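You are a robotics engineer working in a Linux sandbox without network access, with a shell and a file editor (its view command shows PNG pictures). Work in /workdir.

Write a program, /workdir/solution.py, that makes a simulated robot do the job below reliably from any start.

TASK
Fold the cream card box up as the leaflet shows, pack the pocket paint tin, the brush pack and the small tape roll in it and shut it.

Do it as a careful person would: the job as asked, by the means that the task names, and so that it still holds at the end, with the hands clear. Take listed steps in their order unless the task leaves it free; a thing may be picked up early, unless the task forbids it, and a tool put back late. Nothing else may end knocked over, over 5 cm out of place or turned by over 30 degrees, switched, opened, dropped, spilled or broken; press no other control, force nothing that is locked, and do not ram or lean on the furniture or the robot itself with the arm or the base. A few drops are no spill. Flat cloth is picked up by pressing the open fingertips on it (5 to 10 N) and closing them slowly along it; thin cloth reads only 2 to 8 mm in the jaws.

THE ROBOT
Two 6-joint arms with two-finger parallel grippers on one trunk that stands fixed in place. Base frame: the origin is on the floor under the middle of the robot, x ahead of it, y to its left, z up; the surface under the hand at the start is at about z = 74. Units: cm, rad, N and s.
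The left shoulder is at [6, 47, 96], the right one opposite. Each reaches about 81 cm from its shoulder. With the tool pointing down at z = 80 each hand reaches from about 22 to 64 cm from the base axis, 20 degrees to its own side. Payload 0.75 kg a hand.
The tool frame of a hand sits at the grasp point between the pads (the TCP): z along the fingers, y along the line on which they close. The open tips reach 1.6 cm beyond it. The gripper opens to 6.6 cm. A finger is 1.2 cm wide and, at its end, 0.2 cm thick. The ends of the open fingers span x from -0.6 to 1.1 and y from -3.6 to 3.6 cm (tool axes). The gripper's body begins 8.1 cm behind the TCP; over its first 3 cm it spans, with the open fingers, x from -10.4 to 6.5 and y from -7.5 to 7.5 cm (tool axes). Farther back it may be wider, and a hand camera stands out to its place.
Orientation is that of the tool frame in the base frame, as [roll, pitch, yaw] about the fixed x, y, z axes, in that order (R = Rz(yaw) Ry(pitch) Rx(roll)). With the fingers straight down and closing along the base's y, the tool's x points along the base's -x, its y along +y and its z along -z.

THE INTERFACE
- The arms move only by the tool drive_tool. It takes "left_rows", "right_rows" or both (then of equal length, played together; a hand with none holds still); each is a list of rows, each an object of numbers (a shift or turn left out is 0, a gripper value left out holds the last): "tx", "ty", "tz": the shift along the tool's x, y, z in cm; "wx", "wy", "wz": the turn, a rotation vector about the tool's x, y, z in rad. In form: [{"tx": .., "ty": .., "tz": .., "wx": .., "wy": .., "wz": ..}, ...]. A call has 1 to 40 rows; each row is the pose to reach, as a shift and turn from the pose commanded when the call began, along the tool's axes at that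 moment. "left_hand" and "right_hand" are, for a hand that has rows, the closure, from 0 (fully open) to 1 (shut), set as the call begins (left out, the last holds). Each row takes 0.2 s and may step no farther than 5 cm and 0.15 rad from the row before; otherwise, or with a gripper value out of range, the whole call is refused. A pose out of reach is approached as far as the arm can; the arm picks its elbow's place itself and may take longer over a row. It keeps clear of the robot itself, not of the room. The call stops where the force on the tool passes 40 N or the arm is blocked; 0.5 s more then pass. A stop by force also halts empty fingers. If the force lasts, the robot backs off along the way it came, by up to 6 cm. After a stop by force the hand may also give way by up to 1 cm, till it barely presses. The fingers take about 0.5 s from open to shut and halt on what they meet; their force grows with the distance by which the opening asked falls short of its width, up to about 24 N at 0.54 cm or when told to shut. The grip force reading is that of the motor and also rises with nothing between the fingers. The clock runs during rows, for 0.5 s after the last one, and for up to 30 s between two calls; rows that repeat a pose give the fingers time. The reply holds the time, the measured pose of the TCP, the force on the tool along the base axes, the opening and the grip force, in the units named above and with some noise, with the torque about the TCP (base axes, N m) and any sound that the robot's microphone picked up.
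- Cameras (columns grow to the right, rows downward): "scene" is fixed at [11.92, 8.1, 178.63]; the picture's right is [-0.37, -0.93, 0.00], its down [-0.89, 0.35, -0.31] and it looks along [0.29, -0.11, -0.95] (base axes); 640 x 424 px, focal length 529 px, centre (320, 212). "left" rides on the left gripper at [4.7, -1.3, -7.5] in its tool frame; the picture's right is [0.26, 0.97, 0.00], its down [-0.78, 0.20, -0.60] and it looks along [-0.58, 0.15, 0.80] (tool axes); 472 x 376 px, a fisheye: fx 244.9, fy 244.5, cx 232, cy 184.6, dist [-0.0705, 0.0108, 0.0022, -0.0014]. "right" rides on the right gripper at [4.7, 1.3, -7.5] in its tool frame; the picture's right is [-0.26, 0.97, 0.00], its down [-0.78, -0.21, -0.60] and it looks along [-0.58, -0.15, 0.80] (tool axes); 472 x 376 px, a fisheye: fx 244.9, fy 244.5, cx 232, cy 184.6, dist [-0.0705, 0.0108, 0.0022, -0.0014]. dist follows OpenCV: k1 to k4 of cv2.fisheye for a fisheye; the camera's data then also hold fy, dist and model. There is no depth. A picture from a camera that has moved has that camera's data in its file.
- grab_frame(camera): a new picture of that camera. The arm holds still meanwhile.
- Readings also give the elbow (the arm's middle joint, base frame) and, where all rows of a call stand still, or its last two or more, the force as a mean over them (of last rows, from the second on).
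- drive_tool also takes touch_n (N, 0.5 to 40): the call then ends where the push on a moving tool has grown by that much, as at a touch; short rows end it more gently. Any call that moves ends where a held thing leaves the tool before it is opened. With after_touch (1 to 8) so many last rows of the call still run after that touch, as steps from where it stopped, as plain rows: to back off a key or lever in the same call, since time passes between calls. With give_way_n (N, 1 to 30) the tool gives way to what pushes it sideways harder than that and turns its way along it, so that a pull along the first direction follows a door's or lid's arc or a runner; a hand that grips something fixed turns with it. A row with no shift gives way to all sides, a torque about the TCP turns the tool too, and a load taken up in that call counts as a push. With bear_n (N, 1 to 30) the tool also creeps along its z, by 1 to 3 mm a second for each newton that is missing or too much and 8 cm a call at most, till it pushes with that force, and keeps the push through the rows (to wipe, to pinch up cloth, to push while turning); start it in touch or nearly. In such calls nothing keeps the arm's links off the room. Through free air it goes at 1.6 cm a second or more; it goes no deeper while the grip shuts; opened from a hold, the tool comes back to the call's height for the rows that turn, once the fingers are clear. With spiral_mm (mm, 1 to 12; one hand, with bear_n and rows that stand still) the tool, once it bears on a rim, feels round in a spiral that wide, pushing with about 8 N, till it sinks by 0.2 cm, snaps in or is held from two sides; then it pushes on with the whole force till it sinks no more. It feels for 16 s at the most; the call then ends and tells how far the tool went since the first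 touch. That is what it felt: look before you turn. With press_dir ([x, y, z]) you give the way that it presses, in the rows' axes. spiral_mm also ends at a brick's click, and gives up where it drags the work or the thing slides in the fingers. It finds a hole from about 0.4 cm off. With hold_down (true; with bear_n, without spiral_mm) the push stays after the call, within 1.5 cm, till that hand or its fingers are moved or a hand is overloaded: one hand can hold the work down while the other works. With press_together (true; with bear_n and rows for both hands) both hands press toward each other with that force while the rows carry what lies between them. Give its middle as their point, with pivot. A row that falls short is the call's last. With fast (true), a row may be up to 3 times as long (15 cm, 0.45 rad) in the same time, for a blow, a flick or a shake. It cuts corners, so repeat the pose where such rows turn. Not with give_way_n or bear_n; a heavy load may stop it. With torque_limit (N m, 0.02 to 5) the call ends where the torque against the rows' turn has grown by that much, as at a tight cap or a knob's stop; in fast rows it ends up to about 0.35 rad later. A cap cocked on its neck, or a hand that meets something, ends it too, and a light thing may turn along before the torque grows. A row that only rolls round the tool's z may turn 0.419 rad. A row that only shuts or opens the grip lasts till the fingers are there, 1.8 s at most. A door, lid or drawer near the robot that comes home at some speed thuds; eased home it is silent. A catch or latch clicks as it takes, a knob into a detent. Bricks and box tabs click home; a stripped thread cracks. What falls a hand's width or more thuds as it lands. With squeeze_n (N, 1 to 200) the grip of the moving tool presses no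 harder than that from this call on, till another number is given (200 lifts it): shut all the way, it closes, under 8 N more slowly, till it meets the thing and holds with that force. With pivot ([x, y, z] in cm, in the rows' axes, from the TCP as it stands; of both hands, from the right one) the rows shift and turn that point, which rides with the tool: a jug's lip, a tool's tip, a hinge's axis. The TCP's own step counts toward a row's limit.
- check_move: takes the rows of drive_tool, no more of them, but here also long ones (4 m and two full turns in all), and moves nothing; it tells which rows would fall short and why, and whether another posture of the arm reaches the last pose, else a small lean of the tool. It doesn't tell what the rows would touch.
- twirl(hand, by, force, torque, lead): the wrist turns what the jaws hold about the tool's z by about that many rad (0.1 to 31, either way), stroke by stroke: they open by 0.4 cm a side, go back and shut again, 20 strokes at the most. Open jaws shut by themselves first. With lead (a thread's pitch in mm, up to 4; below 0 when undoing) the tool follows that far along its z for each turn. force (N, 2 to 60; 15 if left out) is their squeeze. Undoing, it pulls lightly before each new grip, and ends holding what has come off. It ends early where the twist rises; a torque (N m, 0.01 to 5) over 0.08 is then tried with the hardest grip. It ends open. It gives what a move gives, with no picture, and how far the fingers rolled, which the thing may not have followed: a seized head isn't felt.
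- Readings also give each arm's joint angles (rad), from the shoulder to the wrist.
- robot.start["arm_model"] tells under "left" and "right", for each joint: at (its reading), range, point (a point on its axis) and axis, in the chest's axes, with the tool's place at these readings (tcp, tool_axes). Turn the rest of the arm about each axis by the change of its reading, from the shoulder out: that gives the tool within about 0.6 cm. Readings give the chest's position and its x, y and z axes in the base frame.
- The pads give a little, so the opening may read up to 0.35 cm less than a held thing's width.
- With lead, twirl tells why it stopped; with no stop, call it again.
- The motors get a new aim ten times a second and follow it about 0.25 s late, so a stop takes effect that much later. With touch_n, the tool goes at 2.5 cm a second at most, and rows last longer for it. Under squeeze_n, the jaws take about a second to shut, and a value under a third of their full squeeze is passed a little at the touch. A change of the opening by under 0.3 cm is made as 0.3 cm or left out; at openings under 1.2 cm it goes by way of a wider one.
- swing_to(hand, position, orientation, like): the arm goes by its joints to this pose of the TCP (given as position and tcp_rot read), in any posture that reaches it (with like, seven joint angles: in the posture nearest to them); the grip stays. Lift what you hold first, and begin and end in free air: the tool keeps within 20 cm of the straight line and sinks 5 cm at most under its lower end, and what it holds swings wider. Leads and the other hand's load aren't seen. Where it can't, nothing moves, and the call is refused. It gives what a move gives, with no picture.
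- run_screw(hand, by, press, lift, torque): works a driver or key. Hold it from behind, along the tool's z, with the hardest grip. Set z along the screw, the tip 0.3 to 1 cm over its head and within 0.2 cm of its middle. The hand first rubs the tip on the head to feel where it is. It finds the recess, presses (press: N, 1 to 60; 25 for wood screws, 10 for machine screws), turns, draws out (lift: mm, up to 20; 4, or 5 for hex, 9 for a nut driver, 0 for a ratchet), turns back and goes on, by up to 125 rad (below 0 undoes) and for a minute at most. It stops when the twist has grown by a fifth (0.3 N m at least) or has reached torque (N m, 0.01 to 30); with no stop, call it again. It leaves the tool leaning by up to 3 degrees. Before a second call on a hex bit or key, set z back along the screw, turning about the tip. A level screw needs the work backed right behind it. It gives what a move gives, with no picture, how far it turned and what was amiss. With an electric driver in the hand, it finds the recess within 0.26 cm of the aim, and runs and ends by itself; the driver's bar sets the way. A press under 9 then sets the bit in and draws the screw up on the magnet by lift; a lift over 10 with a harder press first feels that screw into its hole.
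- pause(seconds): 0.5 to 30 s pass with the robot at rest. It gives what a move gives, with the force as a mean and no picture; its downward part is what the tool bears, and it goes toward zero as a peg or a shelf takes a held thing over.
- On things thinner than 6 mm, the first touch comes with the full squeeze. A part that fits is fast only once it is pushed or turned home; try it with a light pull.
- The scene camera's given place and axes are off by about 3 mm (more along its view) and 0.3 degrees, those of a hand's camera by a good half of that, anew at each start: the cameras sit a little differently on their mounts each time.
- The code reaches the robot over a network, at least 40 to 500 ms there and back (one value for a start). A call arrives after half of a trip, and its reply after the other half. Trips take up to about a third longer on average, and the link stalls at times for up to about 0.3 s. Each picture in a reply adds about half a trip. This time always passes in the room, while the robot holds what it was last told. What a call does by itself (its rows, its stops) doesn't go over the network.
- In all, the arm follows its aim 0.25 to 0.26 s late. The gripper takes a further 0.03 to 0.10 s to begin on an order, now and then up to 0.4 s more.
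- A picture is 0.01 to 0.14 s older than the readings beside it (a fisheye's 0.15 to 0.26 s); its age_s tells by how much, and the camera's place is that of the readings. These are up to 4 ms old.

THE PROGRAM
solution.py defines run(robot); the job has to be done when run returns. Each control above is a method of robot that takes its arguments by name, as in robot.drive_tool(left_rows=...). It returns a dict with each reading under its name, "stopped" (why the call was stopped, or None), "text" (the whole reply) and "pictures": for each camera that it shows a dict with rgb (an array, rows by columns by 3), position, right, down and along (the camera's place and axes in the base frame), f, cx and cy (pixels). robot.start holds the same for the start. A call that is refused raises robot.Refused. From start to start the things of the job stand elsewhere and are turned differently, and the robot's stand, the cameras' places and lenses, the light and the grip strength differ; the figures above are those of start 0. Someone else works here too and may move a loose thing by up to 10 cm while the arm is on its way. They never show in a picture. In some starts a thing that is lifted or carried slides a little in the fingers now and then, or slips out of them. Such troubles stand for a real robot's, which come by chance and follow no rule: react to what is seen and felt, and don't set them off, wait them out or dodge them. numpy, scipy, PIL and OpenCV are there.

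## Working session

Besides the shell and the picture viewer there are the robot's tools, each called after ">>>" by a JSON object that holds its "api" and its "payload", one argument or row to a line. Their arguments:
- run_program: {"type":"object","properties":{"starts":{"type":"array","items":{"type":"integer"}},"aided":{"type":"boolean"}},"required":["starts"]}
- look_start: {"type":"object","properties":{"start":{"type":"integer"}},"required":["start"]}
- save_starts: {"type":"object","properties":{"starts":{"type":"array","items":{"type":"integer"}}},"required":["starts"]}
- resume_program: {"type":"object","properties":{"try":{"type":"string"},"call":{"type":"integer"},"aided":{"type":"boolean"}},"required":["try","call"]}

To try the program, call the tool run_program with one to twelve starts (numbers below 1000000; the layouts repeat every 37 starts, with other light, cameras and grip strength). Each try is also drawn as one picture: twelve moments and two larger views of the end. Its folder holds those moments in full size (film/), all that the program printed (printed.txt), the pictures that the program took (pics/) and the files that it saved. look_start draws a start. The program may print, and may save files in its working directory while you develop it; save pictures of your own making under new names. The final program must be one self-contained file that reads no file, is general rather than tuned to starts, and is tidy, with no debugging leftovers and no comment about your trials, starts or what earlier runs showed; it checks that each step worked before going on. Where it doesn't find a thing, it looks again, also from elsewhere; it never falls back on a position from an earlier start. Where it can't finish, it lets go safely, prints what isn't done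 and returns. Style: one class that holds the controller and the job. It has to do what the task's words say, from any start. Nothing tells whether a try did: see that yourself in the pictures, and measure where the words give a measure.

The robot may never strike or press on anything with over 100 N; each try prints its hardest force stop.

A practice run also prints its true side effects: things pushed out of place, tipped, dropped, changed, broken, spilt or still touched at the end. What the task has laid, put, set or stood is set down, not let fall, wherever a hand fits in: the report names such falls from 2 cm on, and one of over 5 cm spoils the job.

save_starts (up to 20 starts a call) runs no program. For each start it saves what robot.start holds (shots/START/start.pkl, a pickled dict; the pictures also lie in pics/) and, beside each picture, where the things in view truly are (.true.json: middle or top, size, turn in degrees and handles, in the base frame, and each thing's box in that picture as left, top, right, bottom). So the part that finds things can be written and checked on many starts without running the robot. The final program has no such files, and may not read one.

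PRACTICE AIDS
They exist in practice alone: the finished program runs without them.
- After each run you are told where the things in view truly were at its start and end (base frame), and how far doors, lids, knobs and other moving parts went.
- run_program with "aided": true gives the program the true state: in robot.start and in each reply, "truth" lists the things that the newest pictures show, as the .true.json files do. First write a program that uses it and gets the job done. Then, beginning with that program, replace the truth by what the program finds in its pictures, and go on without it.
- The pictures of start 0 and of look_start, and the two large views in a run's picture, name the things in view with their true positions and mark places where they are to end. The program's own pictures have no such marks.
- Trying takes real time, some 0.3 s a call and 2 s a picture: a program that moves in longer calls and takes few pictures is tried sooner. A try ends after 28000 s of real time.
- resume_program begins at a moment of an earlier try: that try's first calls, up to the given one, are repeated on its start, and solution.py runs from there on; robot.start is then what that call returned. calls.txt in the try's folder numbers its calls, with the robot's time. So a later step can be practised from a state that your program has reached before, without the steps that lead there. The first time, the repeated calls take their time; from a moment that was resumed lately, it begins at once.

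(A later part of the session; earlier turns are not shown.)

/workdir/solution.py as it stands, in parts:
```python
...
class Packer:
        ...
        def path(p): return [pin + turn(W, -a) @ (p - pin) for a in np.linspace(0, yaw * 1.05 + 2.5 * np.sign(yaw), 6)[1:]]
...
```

View /workdir/dev/inside077.png

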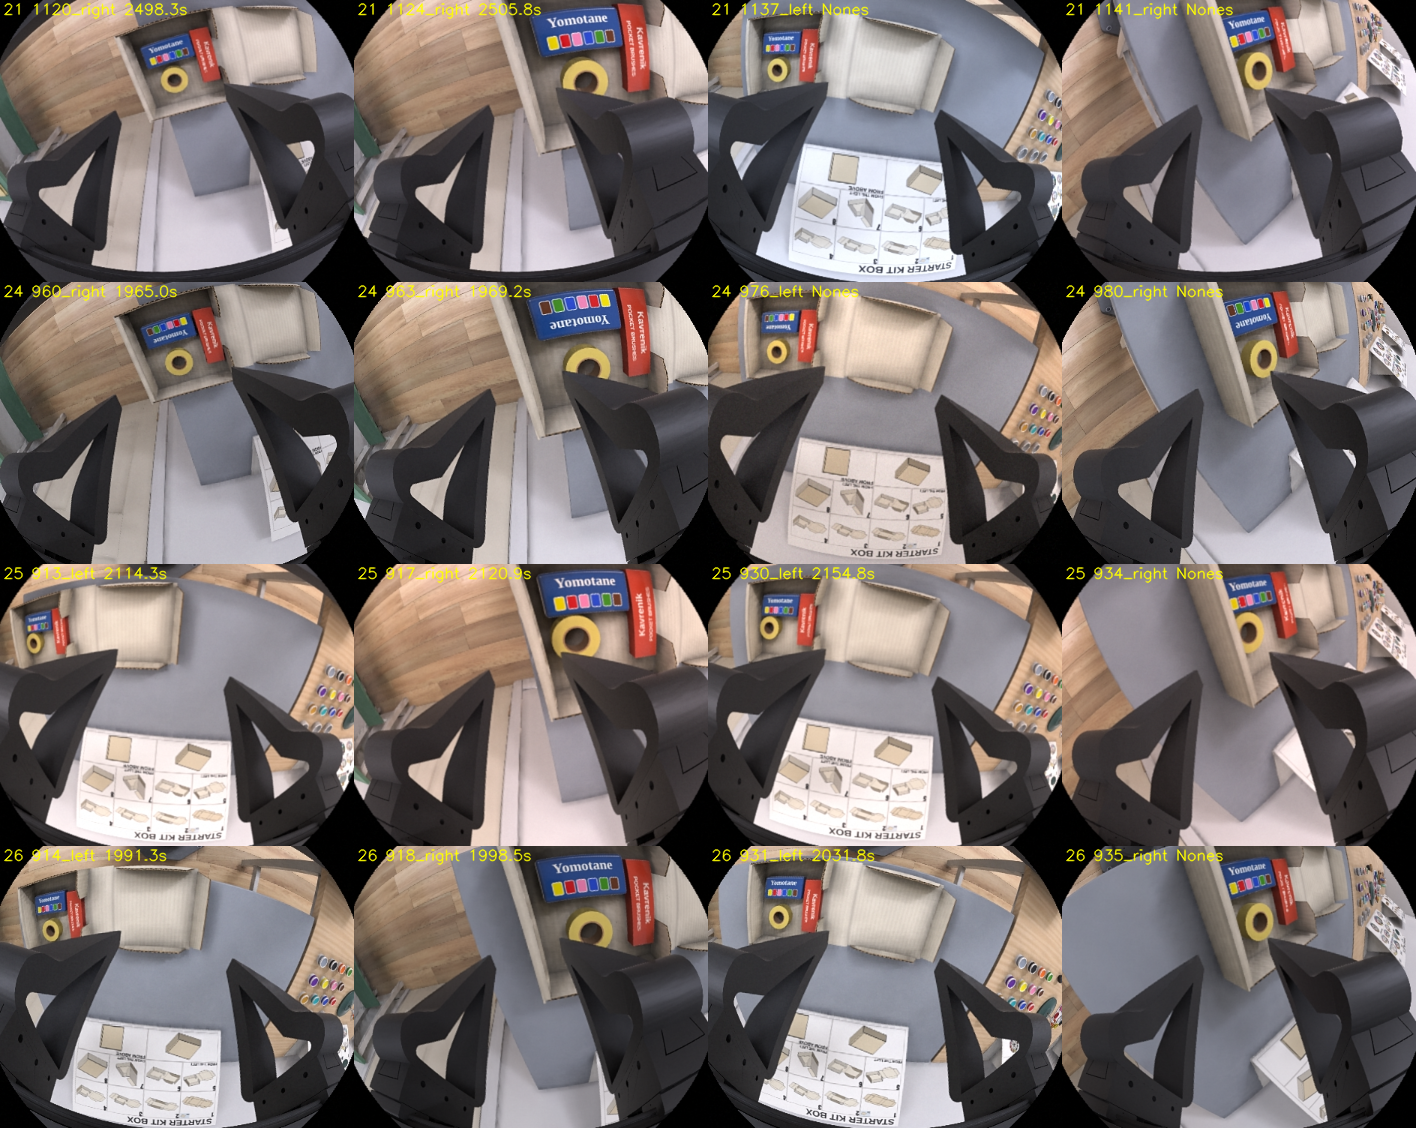

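>>> {"api": "run_program", "payload": {
  "starts": [30,31,32,33,34,35,36],
  "aided": false
}}

```text
start 30: the program ran to its end; ended at 2042 s after 1024 calls; force stops 0; side effects: none; picture: runs/078_start30/film.png
truly, at the start (base frame, cm): cream card box middle [41.9, 8.9, 74.1], turned 24.0 degrees; pocket paint tin middle [55.7, -20.6, 74.8], turned -152.0 degrees; cream card box inside top [41.8, 9.1, 74.3], turned 24.0 degrees; brush pack middle [45.0, -18.3, 74.8], turned -103.0 degrees; small tape roll middle [31.7, -19.3, 74.9], turned 105.0 degrees; cream card box left front ear middle [36.2, -5.5, 74.1], turned to -0.0 degrees (shut 90.0, open 0.0); cream card box left side middle [31.8, 4.3, 74.1], turned to 0.0 degrees (shut 90.0, open 0.0); cream card box inner wall middle [48.6, -5.8, 74.1], turned to 0.0 degrees (shut 90.0, open 0.0); cream card box left back ear middle [27.4, 14.0, 74.1], turned to 0.0 degrees (shut 90.0, open 0.0); cream card box wall top middle [47.4, -3.3, 74.1], turned to -0.0 degrees (shut 90.0, open 0.0); cream card box back wall middle [37.5, 18.6, 74.1], turned to -0.0 degrees (shut 90.0, open 0.0); cream card box front wall middle [46.3, -0.8, 74.1], turned to -0.0 degrees (shut 90.0, open 0.0); cream card box right side middle [52.0, 13.5, 74.1], turned to 0.0 degrees (shut 90.0, open 0.0); cream card box left lid wing middle [24.0, 23.9, 74.1], turned to 0.0 degrees (shut 90.0, open 0.0); cream card box lid middle [33.4, 27.8, 74.1], turned to 0.0 degrees (shut 90.0, open 0.0); cream card box right back ear middle [47.7, 23.1, 74.1], turned to 0.0 degrees (shut 90.0, open 0.0)
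truly, at the end (base frame, cm): cream card box middle [38.0, -7.5, 74.1], turned -1.0 degrees; pocket paint tin middle [35.3, -8.6, 75.1], turned -91.0 degrees; cream card box inside top [38.0, -7.4, 74.3], turned -1.0 degrees; brush pack middle [38.2, -2.3, 75.1], turned -1.0 degrees; small tape roll middle [41.4, -9.3, 75.2], turned 104.0 degrees; cream card box wall top middle [37.9, -15.4, 79.0], turned to 92.5 degrees (shut 90.0, open 0.0); cream card box left front ear middle [32.3, -15.3, 76.5], turned to 89.6 degrees (shut 90.0, open 0.0); cream card box front wall middle [37.9, -15.7, 76.6], turned to 89.4 degrees (shut 90.0, open 0.0); cream card box inner wall middle [37.9, -15.0, 76.6], turned to 86.7 degrees (shut 90.0, open 0.0); cream card box lid flap middle [37.9, -14.5, 76.4], turned to 84.8 degrees (shut 90.0, open 0.0); cream card box left side middle [29.5, -7.4, 76.6], turned to 91.5 degrees (shut 90.0, open 0.0); cream card box left lid wing middle [30.1, -7.0, 76.8], turned to 98.9 degrees (shut 90.0, open 0.0); cream card box left back ear middle [32.3, 0.4, 76.5], turned to 89.5 degrees (shut 90.0, open 0.0); cream card box lid middle [38.0, -6.8, 78.7], turned to 94.8 degrees (shut 90.0, open 0.0); cream card box back wall middle [38.1, 0.7, 76.6], turned to 87.6 degrees (shut 90.0, open 0.0); grey paint pot middle [30.5, 53.8, 75.2], turned 90.0 degrees
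truly, parts that move: cream card box left front ear turns from 90 (shut) to 0 (open) degrees: -0 at the start, -74.7 to 148.2 on the way, 89.6 at the end; cream card box left side turns from 90 (shut) to 0 (open) degrees: 0 at the start, 0 to 159.7 on the way, 91.5 at the end; cream card box inner wall turns from 90 (shut) to 0 (open) degrees: 0 at the start, 0 to 139.2 on the way, 86.7 at the end; cream card box left back ear turns from 90 (shut) to 0 (open) degrees: 0 at the start, -74.7 to 161 on the way, 89.5 at the end; cream card box wall top turns from 90 (shut) to 0 (open) degrees: -0 at the start, -2.3 to 95.1 on the way, 92.5 at the end; cream card box back wall turns from 90 (shut) to 0 (open) degrees: -0 at the start, -1.2 to 90.6 on the way, 87.6 at the end; cream card box front wall turns from 90 (shut) to 0 (open) degrees: -0 at the start, -0 to 91.6 on the way, 89.4 at the end; cream card box right side turns from 90 (shut) to 0 (open) degrees: 0 at the start, 0 to 160 on the way, 91.5 at the end
The box is folded, packed and shut.

start 31: the program ran to its end; ended at 2482 s after 1122 calls; force stops 2, the hardest at 40 N; side effects: none; picture: runs/078_start31/film.png
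truly, at the start (base frame, cm): cream card box middle [45.1, 10.1, 74.1], turned 34.0 degrees; pocket paint tin middle [64.6, -23.0, 74.8], turned 34.0 degrees; cream card box inside top [45.0, 10.2, 74.3], turned 34.0 degrees; brush pack middle [46.9, -16.3, 74.8], turned 129.0 degrees; small tape roll middle [35.3, -19.9, 74.9], turned -54.0 degrees; cream card box left back ear middle [30.0, 12.5, 74.1], turned to 0.0 degrees (shut 90.0, open 0.0); cream card box back wall middle [39.1, 18.8, 74.1], turned to -0.0 degrees (shut 90.0, open 0.0); cream card box left side middle [36.0, 3.8, 74.1], turned to 0.0 degrees (shut 90.0, open 0.0); cream card box left lid wing middle [24.9, 21.7, 74.1], turned to 0.0 degrees (shut 90.0, open 0.0); cream card box lid middle [33.4, 27.2, 74.1], turned to -0.0 degrees (shut 90.0, open 0.0); cream card box right back ear middle [48.3, 25.1, 74.1], turned to 0.0 degrees (shut 90.0, open 0.0); cream card box left front ear middle [42.1, -5.1, 74.1], turned to -0.0 degrees (shut 90.0, open 0.0); cream card box right lid wing middle [41.6, 33.1, 74.1], turned to 0.0 degrees (shut 90.0, open 0.0); cream card box lid flap middle [28.0, 35.1, 74.1], turned to 0.0 degrees (shut 90.0, open 0.0); cream card box right side middle [54.3, 16.4, 74.1], turned to 0.0 degrees (shut 90.0, open 0.0); cream card box front wall middle [51.2, 1.3, 74.1], turned to -0.0 degrees (shut 90.0, open 0.0)
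truly, at the end (base frame, cm): cream card box middle [38.0, -7.2, 74.1], turned 1.0 degrees; pocket paint tin middle [35.1, -8.5, 75.1], turned 90.0 degrees; cream card box inside top [38.0, -7.0, 74.3], turned 1.0 degrees; brush pack middle [37.9, -2.1, 75.1], turned -179.0 degrees; small tape roll middle [41.4, -8.8, 75.2], turned -54.0 degrees; cream card box wall top middle [38.1, -15.0, 79.1], turned to 90.6 degrees (shut 90.0, open 0.0); cream card box left front ear middle [32.4, -15.1, 76.5], turned to 89.6 degrees (shut 90.0, open 0.0); cream card box front wall middle [38.1, -15.4, 76.6], turned to 89.4 degrees (shut 90.0, open 0.0); cream card box inner wall middle [38.1, -14.7, 76.6], turned to 88.6 degrees (shut 90.0, open 0.0); cream card box lid flap middle [38.0, -14.2, 76.4], turned to 84.9 degrees (shut 90.0, open 0.0); cream card box left side middle [29.4, -7.3, 76.6], turned to 91.4 degrees (shut 90.0, open 0.0); cream card box left lid wing middle [30.1, -6.8, 76.8], turned to 99.6 degrees (shut 90.0, open 0.0); cream card box lid middle [37.9, -6.5, 78.7], turned to 94.8 degrees (shut 90.0, open 0.0); grey paint pot middle [35.5, 48.8, 75.2], turned 90.0 degrees; cream card box left back ear middle [32.0, 0.6, 76.5], turned to 89.5 degrees (shut 90.0, open 0.0); cream card box back wall middle [37.8, 1.1, 76.6], turned to 87.6 degrees (shut 90.0, open 0.0)
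truly, parts that move: cream card box left back ear turns from 90 (shut) to 0 (open) degrees: 0 at the start, -67.1 to 160.2 on the way, 89.5 at the end; cream card box back wall turns from 90 (shut) to 0 (open) degrees: -0 at the start, -1.1 to 90.6 on the way, 87.6 at the end; cream card box left side turns from 90 (shut) to 0 (open) degrees: 0 at the start, 0 to 157.4 on the way, 91.4 at the end; cream card box left lid wing turns from 90 (shut) to 0 (open) degrees: 0 at the start, 0 to 167.7 on the way, 99.6 at the end; cream card box lid turns from 90 (shut) to 0 (open) degrees: -0 at the start, -0.6 to 94.9 on the way, 94.8 at the end; cream card box right back ear turns from 90 (shut) to 0 (open) degrees: 0 at the start, -69.8 to 160.7 on the way, 89.5 at the end; cream card box left front ear turns from 90 (shut) to 0 (open) degrees: -0 at the start, -67.2 to 150.4 on the way, 89.6 at the end; cream card box right lid wing turns from 90 (shut) to 0 (open) degrees: 0 at the start, 0 to 168.4 on the way, 99.6 at the end
The box is folded, packed and shut.

start 32: the program ran to its end; ended at 2248 s after 1062 calls; force stops 1, the hardest at 43 N; side effects: none; picture: runs/078_start32/film.png
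truly, at the start (base frame, cm): cream card box middle [42.4, 12.0, 74.1], turned 0.0 degrees; pocket paint tin middle [47.4, -15.6, 74.8], turned -65.0 degrees; cream card box inside top [42.4, 12.2, 74.3], turned 0.0 degrees; brush pack middle [57.6, -17.0, 74.8], turned 104.0 degrees; small tape roll middle [30.0, -13.8, 74.9], turned 82.0 degrees; cream card box back wall middle [42.4, 22.6, 74.1], turned to -0.0 degrees (shut 90.0, open 0.0); cream card box left back ear middle [31.3, 22.5, 74.1], turned to 0.0 degrees (shut 90.0, open 0.0); cream card box left side middle [31.3, 12.0, 74.1], turned to 0.0 degrees (shut 90.0, open 0.0); cream card box lid middle [42.3, 32.7, 74.1], turned to 0.0 degrees (shut 90.0, open 0.0); cream card box left lid wing middle [32.3, 33.0, 74.1], turned to 0.0 degrees (shut 90.0, open 0.0); cream card box right back ear middle [53.5, 22.6, 74.1], turned to 0.0 degrees (shut 90.0, open 0.0); cream card box right side middle [53.6, 12.1, 74.1], turned to 0.0 degrees (shut 90.0, open 0.0); cream card box front wall middle [42.5, 1.4, 74.1], turned to -0.0 degrees (shut 90.0, open 0.0); cream card box left front ear middle [31.4, 1.2, 74.1], turned to -0.0 degrees (shut 90.0, open 0.0); cream card box wall top middle [42.5, -1.4, 74.1], turned to -0.0 degrees (shut 90.0, open 0.0); cream card box right lid wing middle [52.4, 33.1, 74.1], turned to 0.0 degrees (shut 90.0, open 0.0)
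truly, at the end (base frame, cm): cream card box inside top [38.5, -8.0, 74.3], turned -1.0 degrees; cream card box wall top middle [38.4, -16.0, 79.0], turned to 93.6 degrees (shut 90.0, open 0.0); cream card box front wall middle [38.3, -16.3, 76.6], turned to 89.4 degrees (shut 90.0, open 0.0); cream card box inner wall middle [38.4, -15.6, 76.6], turned to 85.6 degrees (shut 90.0, open 0.0); cream card box left side middle [29.9, -8.0, 76.6], turned to 91.5 degrees (shut 90.0, open 0.0); cream card box left lid wing middle [30.5, -7.6, 76.8], turned to 97.4 degrees (shut 90.0, open 0.0); cream card box lid middle [38.5, -7.5, 78.7], turned to 94.8 degrees (shut 90.0, open 0.0); cream card box back wall middle [38.6, 0.1, 76.6], turned to 87.6 degrees (shut 90.0, open 0.0); cream card box right side middle [47.1, -8.3, 76.6], turned to 91.5 degrees (shut 90.0, open 0.0); grey paint pot middle [30.5, 53.8, 75.2], turned 90.0 degrees; violet paint pot middle [37.1, 53.8, 75.2], turned 90.0 degrees; ochre paint pot middle [43.7, 53.8, 75.2], turned 90.0 degrees; black paint pot middle [30.5, 60.2, 75.2], turned 90.0 degrees; lemon yellow paint pot middle [37.1, 60.2, 75.2], turned 90.0 degrees; round mixing cup middle [51.7, 55.0, 74.9], turned 90.0 degrees; box leaflet middle [69.1, 11.8, 87.3], turned -92.0 degrees
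truly, parts that move: cream card box back wall turns from 90 (shut) to 0 (open) degrees: -0 at the start, -1.2 to 90.7 on the way, 87.6 at the end; cream card box left back ear turns from 90 (shut) to 0 (open) degrees: 0 at the start, -72.6 to 161.9 on the way, 89.5 at the end; cream card box left side turns from 90 (shut) to 0 (open) degrees: 0 at the start, 0 to 159.1 on the way, 91.5 at the end; cream card box lid turns from 90 (shut) to 0 (open) degrees: 0 at the start, -0.8 to 94.9 on the way, 94.8 at the end; cream card box left lid wing turns from 90 (shut) to 0 (open) degrees: 0 at the start, 0 to 165.4 on the way, 97.4 at the end; cream card box right back ear turns from 90 (shut) to 0 (open) degrees: 0 at the start, -72.5 to 164.5 on the way, 89.5 at the end; cream card box right side turns from 90 (shut) to 0 (open) degrees: 0 at the start, 0 to 159.6 on the way, 91.5 at the end; cream card box front wall turns from 90 (shut) to 0 (open) degrees: -0 at the start, -0 to 91.1 on the way, 89.4 at the end
The box is folded, packed and shut.

start 33: the program ran to its end; ended at 2210 s after 1033 calls; force stops 0; side effects: none; picture: runs/078_start33/film.png
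truly, at the start (base frame, cm): cream card box middle [35.8, 7.7, 74.1], turned -6.0 degrees; pocket paint tin middle [36.5, -24.7, 74.8], turned 115.0 degrees; cream card box inside top [35.8, 7.8, 74.3], turned -6.0 degrees; brush pack middle [64.0, -21.3, 74.8], turned -33.0 degrees; small tape roll middle [27.1, -17.0, 74.9], turned 12.0 degrees; cream card box left side middle [24.8, 8.9, 74.1], turned to 0.0 degrees (shut 90.0, open 0.0); cream card box front wall middle [34.7, -2.9, 74.1], turned to -0.0 degrees (shut 90.0, open 0.0); cream card box back wall middle [37.0, 18.2, 74.1], turned to -0.0 degrees (shut 90.0, open 0.0); cream card box right side middle [46.9, 6.4, 74.1], turned to 0.0 degrees (shut 90.0, open 0.0); cream card box inner wall middle [34.0, -8.4, 74.1], turned to 0.0 degrees (shut 90.0, open 0.0); cream card box wall top middle [34.3, -5.7, 74.1], turned to -0.0 degrees (shut 90.0, open 0.0); cream card box left front ear middle [23.6, -1.8, 74.1], turned to -0.0 degrees (shut 90.0, open 0.0); cream card box left back ear middle [26.0, 19.4, 74.1], turned to 0.0 degrees (shut 90.0, open 0.0); cream card box right front ear middle [45.7, -4.2, 74.1], turned to -0.0 degrees (shut 90.0, open 0.0); cream card box right back ear middle [48.0, 17.0, 74.1], turned to 0.0 degrees (shut 90.0, open 0.0); cream card box lid middle [38.1, 28.3, 74.1], turned to 0.0 degrees (shut 90.0, open 0.0)
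truly, at the end (base frame, cm): cream card box middle [39.0, -9.7, 74.1], turned -1.0 degrees; pocket paint tin middle [35.6, -10.5, 75.1], turned 89.0 degrees; cream card box inside top [39.0, -9.5, 74.3], turned -1.0 degrees; brush pack middle [38.6, -4.0, 75.1], turned 0.0 degrees; small tape roll middle [42.0, -11.0, 75.2], turned 12.0 degrees; cream card box wall top middle [38.9, -17.6, 79.0], turned to 93.3 degrees (shut 90.0, open 0.0); cream card box left front ear middle [33.2, -17.4, 76.5], turned to 89.6 degrees (shut 90.0, open 0.0); cream card box front wall middle [38.9, -17.9, 76.6], turned to 89.4 degrees (shut 90.0, open 0.0); cream card box inner wall middle [38.9, -17.2, 76.6], turned to 85.9 degrees (shut 90.0, open 0.0); cream card box lid flap middle [38.9, -16.7, 76.4], turned to 84.9 degrees (shut 90.0, open 0.0); cream card box left side middle [30.4, -9.6, 76.6], turned to 91.5 degrees (shut 90.0, open 0.0); grey paint pot middle [30.5, 48.8, 75.2], turned 90.0 degrees; cream card box left lid wing middle [31.1, -9.1, 76.8], turned to 97.1 degrees (shut 90.0, open 0.0); cream card box lid middle [39.0, -9.0, 78.7], turned to 94.8 degrees (shut 90.0, open 0.0); violet paint pot middle [37.1, 48.8, 75.2], turned 90.0 degrees; cream card box left back ear middle [33.3, -1.8, 76.5], turned to 89.5 degrees (shut 90.0, open 0.0)
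truly, parts that move: cream card box left side turns from 90 (shut) to 0 (open) degrees: 0 at the start, 0 to 158.9 on the way, 91.5 at the end; cream card box front wall turns from 90 (shut) to 0 (open) degrees: -0 at the start, -0 to 90.7 on the way, 89.4 at the end; cream card box back wall turns from 90 (shut) to 0 (open) degrees: -0 at the start, -1.2 to 90.7 on the way, 87.6 at the end; cream card box right side turns from 90 (shut) to 0 (open) degrees: 0 at the start, 0 to 160.1 on the way, 91.5 at the end; cream card box inner wall turns from 90 (shut) to 0 (open) degrees: 0 at the start, 0 to 140.2 on the way, 85.9 at the end; cream card box wall top turns from 90 (shut) to 0 (open) degrees: -0 at the start, -4.2 to 95.2 on the way, 93.3 at the end; cream card box left front ear turns from 90 (shut) to 0 (open) degrees: -0 at the start, -72.1 to 149.2 on the way, 89.6 at the end; cream card box left back ear turns from 90 (shut) to 0 (open) degrees: 0 at the start, -72 to 164 on the way, 89.5 at the end
The box is folded, packed and shut.

start 34: the program ran to its end; ended at 2591 s after 1038 calls; force stops 1, the hardest at 44 N; side effects: none; picture: runs/078_start34/film.png
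truly, at the start (base frame, cm): cream card box middle [36.6, 9.8, 74.1], turned -20.0 degrees; pocket paint tin middle [48.6, -15.6, 74.8], turned 170.0 degrees; cream card box inside top [36.6, 10.0, 74.3], turned -20.0 degrees; brush pack middle [34.1, -19.6, 74.8], turned -165.0 degrees; small tape roll middle [28.9, -11.0, 74.9], turned -40.0 degrees; cream card box front wall middle [32.9, -0.1, 74.1], turned to -0.0 degrees (shut 90.0, open 0.0); cream card box left side middle [26.1, 13.6, 74.1], turned to 0.0 degrees (shut 90.0, open 0.0); cream card box wall top middle [32.0, -2.8, 74.1], turned to -0.0 degrees (shut 90.0, open 0.0); cream card box back wall middle [40.2, 19.8, 74.1], turned to -0.0 degrees (shut 90.0, open 0.0); cream card box left front ear middle [22.5, 3.5, 74.1], turned to -0.0 degrees (shut 90.0, open 0.0); cream card box right side middle [47.0, 6.0, 74.1], turned to 0.0 degrees (shut 90.0, open 0.0); cream card box inner wall middle [31.1, -5.3, 74.1], turned to 0.0 degrees (shut 90.0, open 0.0); cream card box right front ear middle [43.3, -4.0, 74.1], turned to -0.0 degrees (shut 90.0, open 0.0); cream card box left back ear middle [29.8, 23.6, 74.1], turned to 0.0 degrees (shut 90.0, open 0.0); cream card box right back ear middle [50.6, 16.0, 74.1], turned to 0.0 degrees (shut 90.0, open 0.0); cream card box lid middle [43.7, 29.3, 74.1], turned to 0.0 degrees (shut 90.0, open 0.0)
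truly, at the end (base frame, cm): cream card box middle [38.3, -9.6, 74.1], turned -1.0 degrees; pocket paint tin middle [35.6, -10.2, 75.1], turned -92.0 degrees; cream card box inside top [38.3, -9.4, 74.3], turned -1.0 degrees; brush pack middle [38.2, -3.8, 75.1], turned 178.0 degrees; small tape roll middle [41.6, -11.2, 75.2], turned -33.0 degrees; cream card box wall top middle [38.1, -17.4, 79.0], turned to 90.8 degrees (shut 90.0, open 0.0); cream card box left front ear middle [32.5, -17.3, 76.5], turned to 89.6 degrees (shut 90.0, open 0.0); cream card box front wall middle [38.1, -17.8, 76.6], turned to 89.4 degrees (shut 90.0, open 0.0); cream card box inner wall middle [38.1, -17.1, 76.6], turned to 88.3 degrees (shut 90.0, open 0.0); cream card box lid flap middle [38.2, -16.6, 76.4], turned to 84.9 degrees (shut 90.0, open 0.0); cream card box left side middle [29.7, -9.4, 76.6], turned to 91.2 degrees (shut 90.0, open 0.0); cream card box left lid wing middle [30.6, -8.9, 76.9], turned to 102.2 degrees (shut 90.0, open 0.0); cream card box lid middle [38.4, -8.9, 78.7], turned to 94.8 degrees (shut 90.0, open 0.0); cream card box left back ear middle [32.7, -1.6, 76.5], turned to 89.5 degrees (shut 90.0, open 0.0); cream card box right lid wing middle [46.2, -9.3, 76.9], turned to 101.6 degrees (shut 90.0, open 0.0); cream card box back wall middle [38.6, -1.3, 76.6], turned to 87.7 degrees (shut 90.0, open 0.0)
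truly, parts that move: cream card box front wall turns from 90 (shut) to 0 (open) degrees: -0 at the start, -0 to 92.2 on the way, 89.4 at the end; cream card box left side turns from 90 (shut) to 0 (open) degrees: 0 at the start, 0 to 155.3 on the way, 91.2 at the end; cream card box wall top turns from 90 (shut) to 0 (open) degrees: -0 at the start, -3.2 to 94.2 on the way, 90.8 at the end; cream card box back wall turns from 90 (shut) to 0 (open) degrees: -0 at the start, -1.2 to 90.7 on the way, 87.7 at the end; cream card box left front ear turns from 90 (shut) to 0 (open) degrees: -0 at the start, -60.3 to 150.1 on the way, 89.6 at the end; cream card box right side turns from 90 (shut) to 0 (open) degrees: 0 at the start, 0 to 159.5 on the way, 91.5 at the end; cream card box inner wall turns from 90 (shut) to 0 (open) degrees: 0 at the start, -0.1 to 140.6 on the way, 88.3 at the end; cream card box right front ear turns from 90 (shut) to 0 (open) degrees: -0 at the start, -74.1 to 148.4 on the way, 89.6 at the end
The box is folded, packed and shut.

start 35: the program ran to its end; ended at 2360 s after 1040 calls; force stops 2, the hardest at 40 N; side effects: none; picture: runs/078_start35/film.png
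truly, at the start (base frame, cm): cream card box middle [43.0, 3.6, 74.1], turned 7.0 degrees; pocket paint tin middle [47.1, -31.6, 74.8], turned 22.0 degrees; cream card box inside top [43.0, 3.8, 74.3], turned 7.0 degrees; brush pack middle [31.7, -20.5, 74.8], turned 58.0 degrees; small tape roll middle [64.8, -25.4, 74.9], turned -80.0 degrees; cream card box left back ear middle [30.7, 12.7, 74.1], turned to 0.0 degrees (shut 90.0, open 0.0); cream card box left side middle [32.0, 2.2, 74.1], turned to 0.0 degrees (shut 90.0, open 0.0); cream card box back wall middle [41.7, 14.2, 74.1], turned to -0.0 degrees (shut 90.0, open 0.0); cream card box left lid wing middle [30.4, 23.3, 74.1], turned to 0.0 degrees (shut 90.0, open 0.0); cream card box lid middle [40.5, 24.2, 74.1], turned to 0.0 degrees (shut 90.0, open 0.0); cream card box inner wall middle [45.1, -12.4, 74.1], turned to 0.0 degrees (shut 90.0, open 0.0); cream card box left front ear middle [33.4, -8.4, 74.1], turned to -0.0 degrees (shut 90.0, open 0.0); cream card box front wall middle [44.4, -6.9, 74.1], turned to -0.0 degrees (shut 90.0, open 0.0); cream card box right back ear middle [52.7, 15.5, 74.1], turned to 0.0 degrees (shut 90.0, open 0.0); cream card box wall top middle [44.7, -9.7, 74.1], turned to -0.0 degrees (shut 90.0, open 0.0); cream card box right side middle [54.1, 5.0, 74.1], turned to 0.0 degrees (shut 90.0, open 0.0)
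truly, at the end (base frame, cm): cream card box middle [38.4, -10.9, 74.1], turned -3.0 degrees; cream card box inside top [38.4, -10.8, 74.3], turned -3.0 degrees; cream card box wall top middle [38.0, -18.8, 79.0], turned to 92.8 degrees (shut 90.0, open 0.0); cream card box front wall middle [38.0, -19.1, 76.6], turned to 89.4 degrees (shut 90.0, open 0.0); cream card box inner wall middle [38.0, -18.4, 76.6], turned to 86.3 degrees (shut 90.0, open 0.0); cream card box lid flap middle [38.0, -18.0, 76.7], turned to 86.1 degrees (shut 90.0, open 0.0); grey paint pot middle [30.5, 43.8, 75.2], turned 90.0 degrees; violet paint pot middle [37.1, 43.8, 75.2], turned 90.0 degrees; cream card box left side middle [29.8, -10.5, 76.6], turned to 91.5 degrees (shut 90.0, open 0.0); cream card box left lid wing middle [30.5, -10.1, 77.0], turned to 96.6 degrees (shut 90.0, open 0.0); cream card box lid middle [38.4, -10.2, 78.9], turned to 93.6 degrees (shut 90.0, open 0.0); ochre paint pot middle [43.7, 43.8, 75.2], turned 90.0 degrees; cream card box back wall middle [38.9, -2.7, 76.6], turned to 87.6 degrees (shut 90.0, open 0.0); black paint pot middle [30.5, 50.2, 75.2], turned 90.0 degrees; cream card box right side middle [47.0, -11.4, 76.6], turned to 91.4 degrees (shut 90.0, open 0.0); lemon yellow paint pot middle [37.1, 50.2, 75.2], turned 90.0 degrees
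truly, parts that move: cream card box left back ear turns from 90 (shut) to 0 (open) degrees: 0 at the start, -73 to 160.7 on the way, 90 at the end; cream card box left side turns from 90 (shut) to 0 (open) degrees: 0 at the start, 0 to 159.2 on the way, 91.5 at the end; cream card box back wall turns from 90 (shut) to 0 (open) degrees: -0 at the start, -1.2 to 90.6 on the way, 87.6 at the end; cream card box left lid wing turns from 90 (shut) to 0 (open) degrees: 0 at the start, 0 to 163.9 on the way, 96.6 at the end; cream card box lid turns from 90 (shut) to 0 (open) degrees: 0 at the start, -0.6 to 93.6 on the way, 93.6 at the end; cream card box inner wall turns from 90 (shut) to 0 (open) degrees: 0 at the start, 0 to 135 on the way, 86.3 at the end; cream card box left front ear turns from 90 (shut) to 0 (open) degrees: -0 at the start, -73 to 149.8 on the way, 89.6 at the end; cream card box front wall turns from 90 (shut) to 0 (open) degrees: -0 at the start, -0 to 90.7 on the way, 89.4 at the end
The box is folded, packed and shut.

start 36: the program ran to its end; ended at 2318 s after 1024 calls; force stops 1, the hardest at 43 N; side effects: none; picture: runs/078_start36/film.png
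truly, at the start (base frame, cm): cream card box middle [47.3, 10.8, 74.1], turned -9.0 degrees; pocket paint tin middle [59.1, -15.8, 74.8], turned 93.0 degrees; cream card box inside top [47.3, 11.0, 74.3], turned -9.0 degrees; brush pack middle [48.9, -16.3, 74.8], turned -81.0 degrees; small tape roll middle [34.7, -10.5, 74.9], turned -35.0 degrees; cream card box left back ear middle [37.9, 23.0, 74.1], turned to 0.0 degrees (shut 90.0, open 0.0); cream card box left side middle [36.3, 12.5, 74.1], turned to 0.0 degrees (shut 90.0, open 0.0); cream card box back wall middle [48.9, 21.3, 74.1], turned to -0.0 degrees (shut 90.0, open 0.0); cream card box left lid wing middle [40.5, 33.2, 74.1], turned to 0.0 degrees (shut 90.0, open 0.0); cream card box lid middle [50.4, 31.3, 74.1], turned to 0.0 degrees (shut 90.0, open 0.0); cream card box inner wall middle [44.8, -5.1, 74.1], turned to 0.0 degrees (shut 90.0, open 0.0); cream card box left front ear middle [34.6, 1.9, 74.1], turned to -0.0 degrees (shut 90.0, open 0.0); cream card box right back ear middle [59.8, 19.6, 74.1], turned to 0.0 degrees (shut 90.0, open 0.0); cream card box wall top middle [45.2, -2.4, 74.1], turned to -0.0 degrees (shut 90.0, open 0.0); cream card box front wall middle [45.6, 0.3, 74.1], turned to -0.0 degrees (shut 90.0, open 0.0); cream card box right side middle [58.2, 9.1, 74.1], turned to 0.0 degrees (shut 90.0, open 0.0)
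truly, at the end (base frame, cm): cream card box inside top [38.3, -9.8, 74.3], turned -2.0 degrees; cream card box wall top middle [38.0, -17.8, 79.0], turned to 92.6 degrees (shut 90.0, open 0.0); cream card box front wall middle [38.0, -18.1, 76.6], turned to 89.4 degrees (shut 90.0, open 0.0); cream card box inner wall middle [38.0, -17.4, 76.6], turned to 86.6 degrees (shut 90.0, open 0.0); cream card box back wall middle [38.6, -1.7, 76.6], turned to 87.6 degrees (shut 90.0, open 0.0); cream card box left side middle [29.7, -9.6, 76.6], turned to 91.4 degrees (shut 90.0, open 0.0); cream card box left lid wing middle [30.3, -9.2, 76.8], turned to 94.9 degrees (shut 90.0, open 0.0); cream card box lid middle [38.3, -9.3, 78.7], turned to 94.8 degrees (shut 90.0, open 0.0); cream card box right side middle [46.9, -10.3, 76.6], turned to 91.4 degrees (shut 90.0, open 0.0); grey paint pot middle [35.5, 53.8, 75.2], turned 90.0 degrees; violet paint pot middle [42.1, 53.8, 75.2], turned 90.0 degrees; ochre paint pot middle [48.7, 53.8, 75.2], turned 90.0 degrees; black paint pot middle [35.5, 60.2, 75.2], turned 90.0 degrees; lemon yellow paint pot middle [42.1, 60.2, 75.2], turned 90.0 degrees; box leaflet middle [72.2, 11.7, 87.3], turned -92.0 degrees
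truly, parts that move: cream card box left back ear turns from 90 (shut) to 0 (open) degrees: 0 at the start, -70.5 to 160.2 on the way, 89.5 at the end; cream card box left side turns from 90 (shut) to 0 (open) degrees: 0 at the start, 0 to 158.5 on the way, 91.4 at the end; cream card box back wall turns from 90 (shut) to 0 (open) degrees: -0 at the start, -0.9 to 90.6 on the way, 87.6 at the end; cream card box left lid wing turns from 90 (shut) to 0 (open) degrees: 0 at the start, 0 to 161.6 on the way, 94.9 at the end; cream card box lid turns from 90 (shut) to 0 (open) degrees: 0 at the start, -0.6 to 94.9 on the way, 94.8 at the end; cream card box inner wall turns from 90 (shut) to 0 (open) degrees: 0 at the start, 0 to 136.3 on the way, 86.6 at the end; cream card box left front ear turns from 90 (shut) to 0 (open) degrees: -0 at the start, -70.5 to 143.8 on the way, 89.6 at the end; cream card box right back ear turns from 90 (shut) to 0 (open) degrees: 0 at the start, -69.2 to 161.4 on the way, 89.5 at the end
The box is folded, packed and shut.
```

```bash
cd /workdir; cmp solution.py dev/solution_077.py && cmp solution.py runs/078_start35/solution.py && echo "same file"; python3 - <<'EOF'
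import glob,os,cv2,numpy as np
rows=[]
for s in range(30,37):
    fs=sorted(glob.glob(f'runs/078_start{s}/pics/*.png'),key=lambda f:int(os.path.basename(f).split('_')[0]))
    t=[]
    for f in (fs[-2],fs[-1],sorted(glob.glob(f'runs/078_start{s}/film/*.png'))[-1]):
        im=cv2.imread(f); h,w=im.shape[:2]
        if 'film' in f: im=im[int(h*.15):int(h*.75),int(w*.42):int(w*.92)]
        c=cv2.resize(im,(270,215),interpolation=cv2.INTER_AREA)
        cv2.putText(c,f'{s} {os.path.basename(f)[:-4]}',(3,14),0,.5,(0,255,255),1,cv2.LINE_AA); t.append(c)
    rows.append(np.hstack(t))
rows.append(rows[0]*0)
cv2.imwrite('dev/check078.png',np.hstack([np.vstack(rows[:4]),np.vstack(rows[4:])]))
EOF
```

```text
same file
```

View /workdir/dev/check078.png

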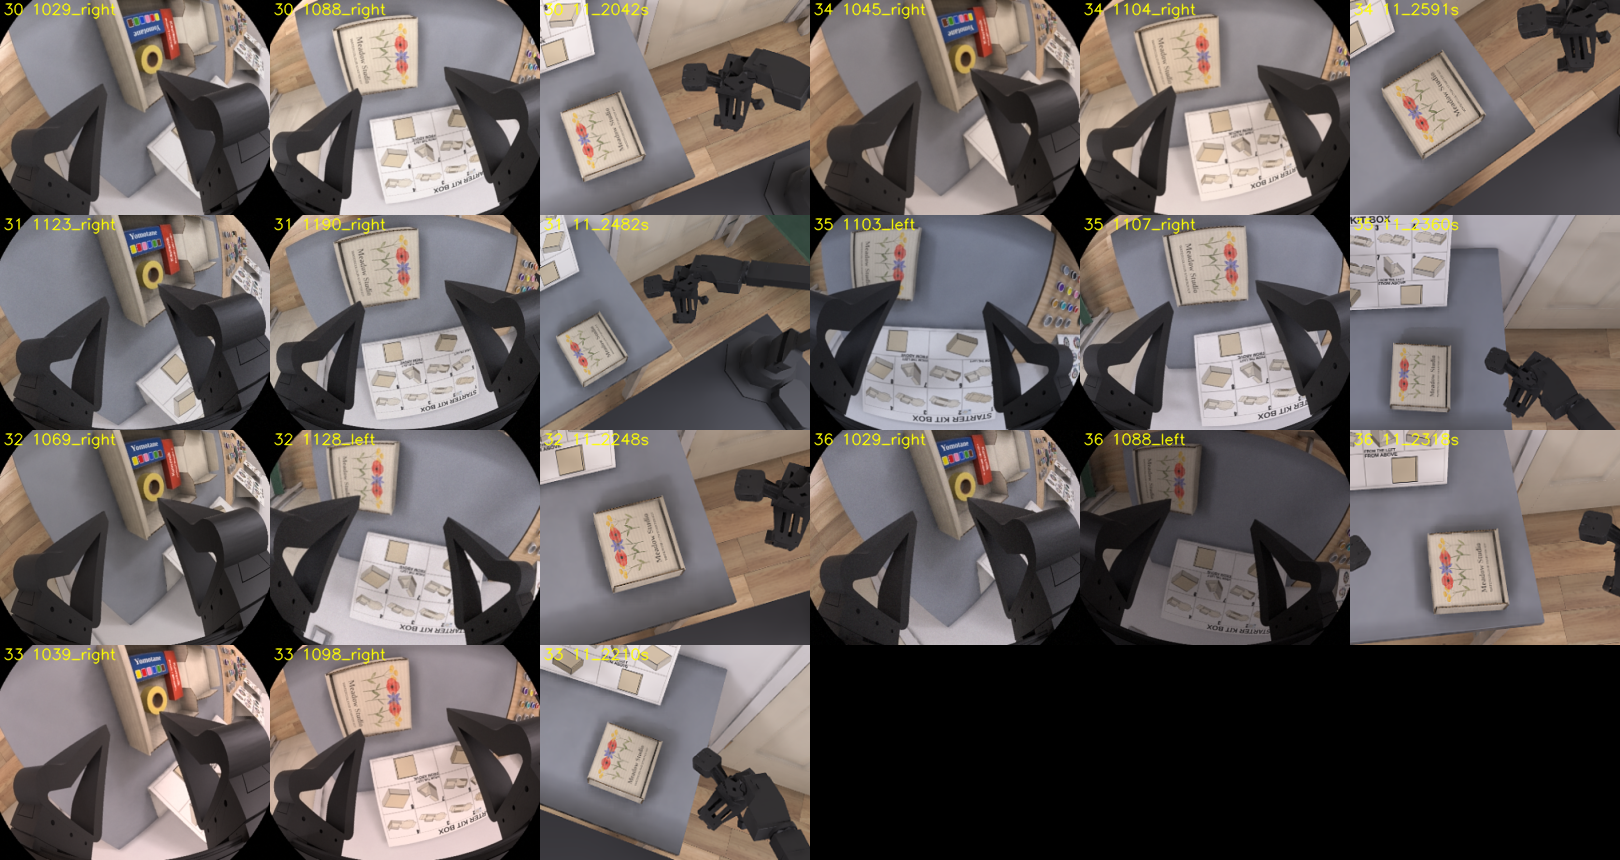

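View /workdir/runs/078_start35/film.png

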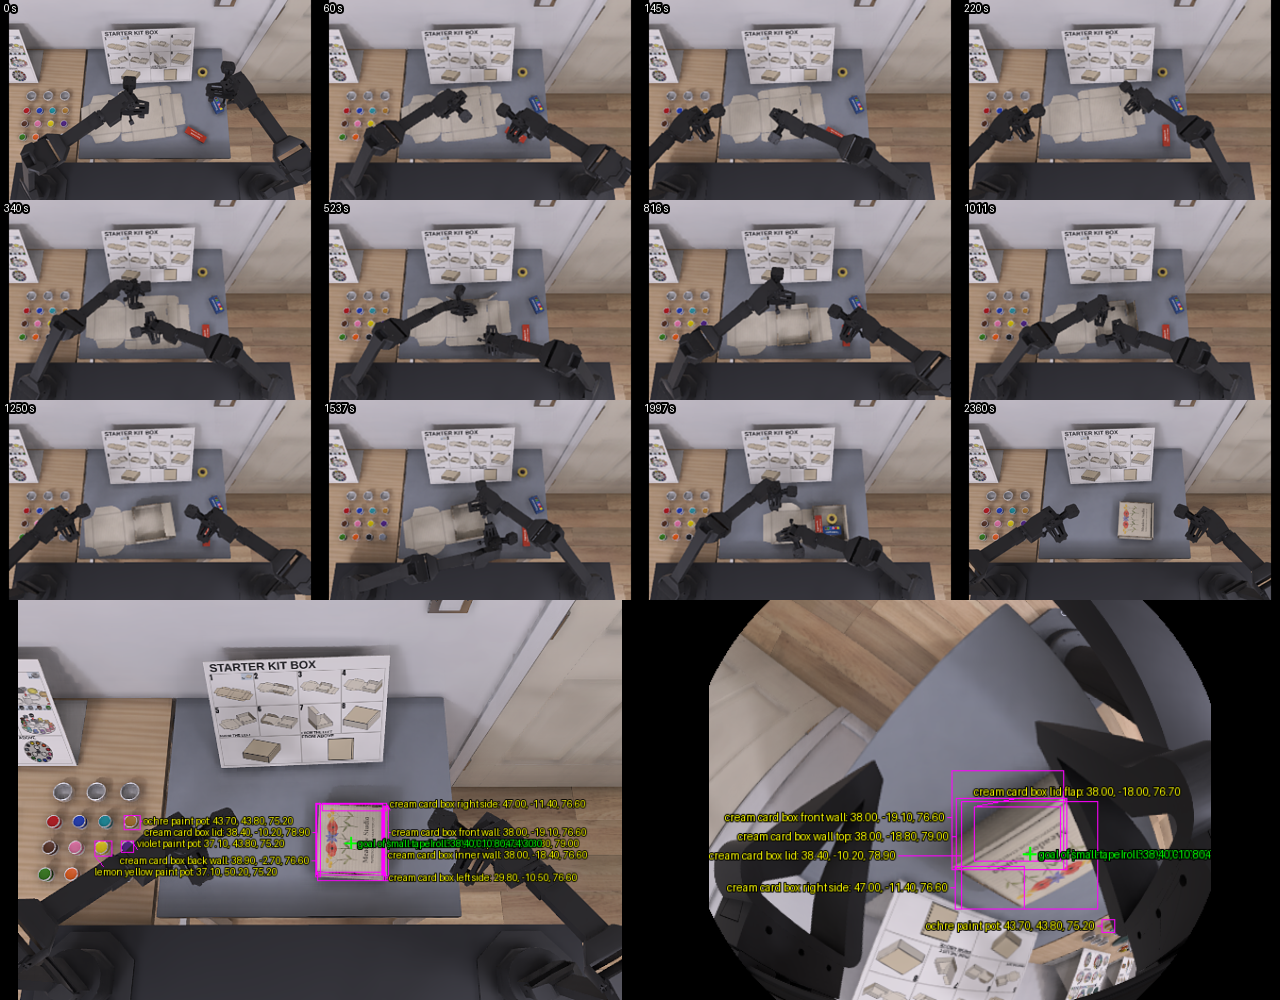

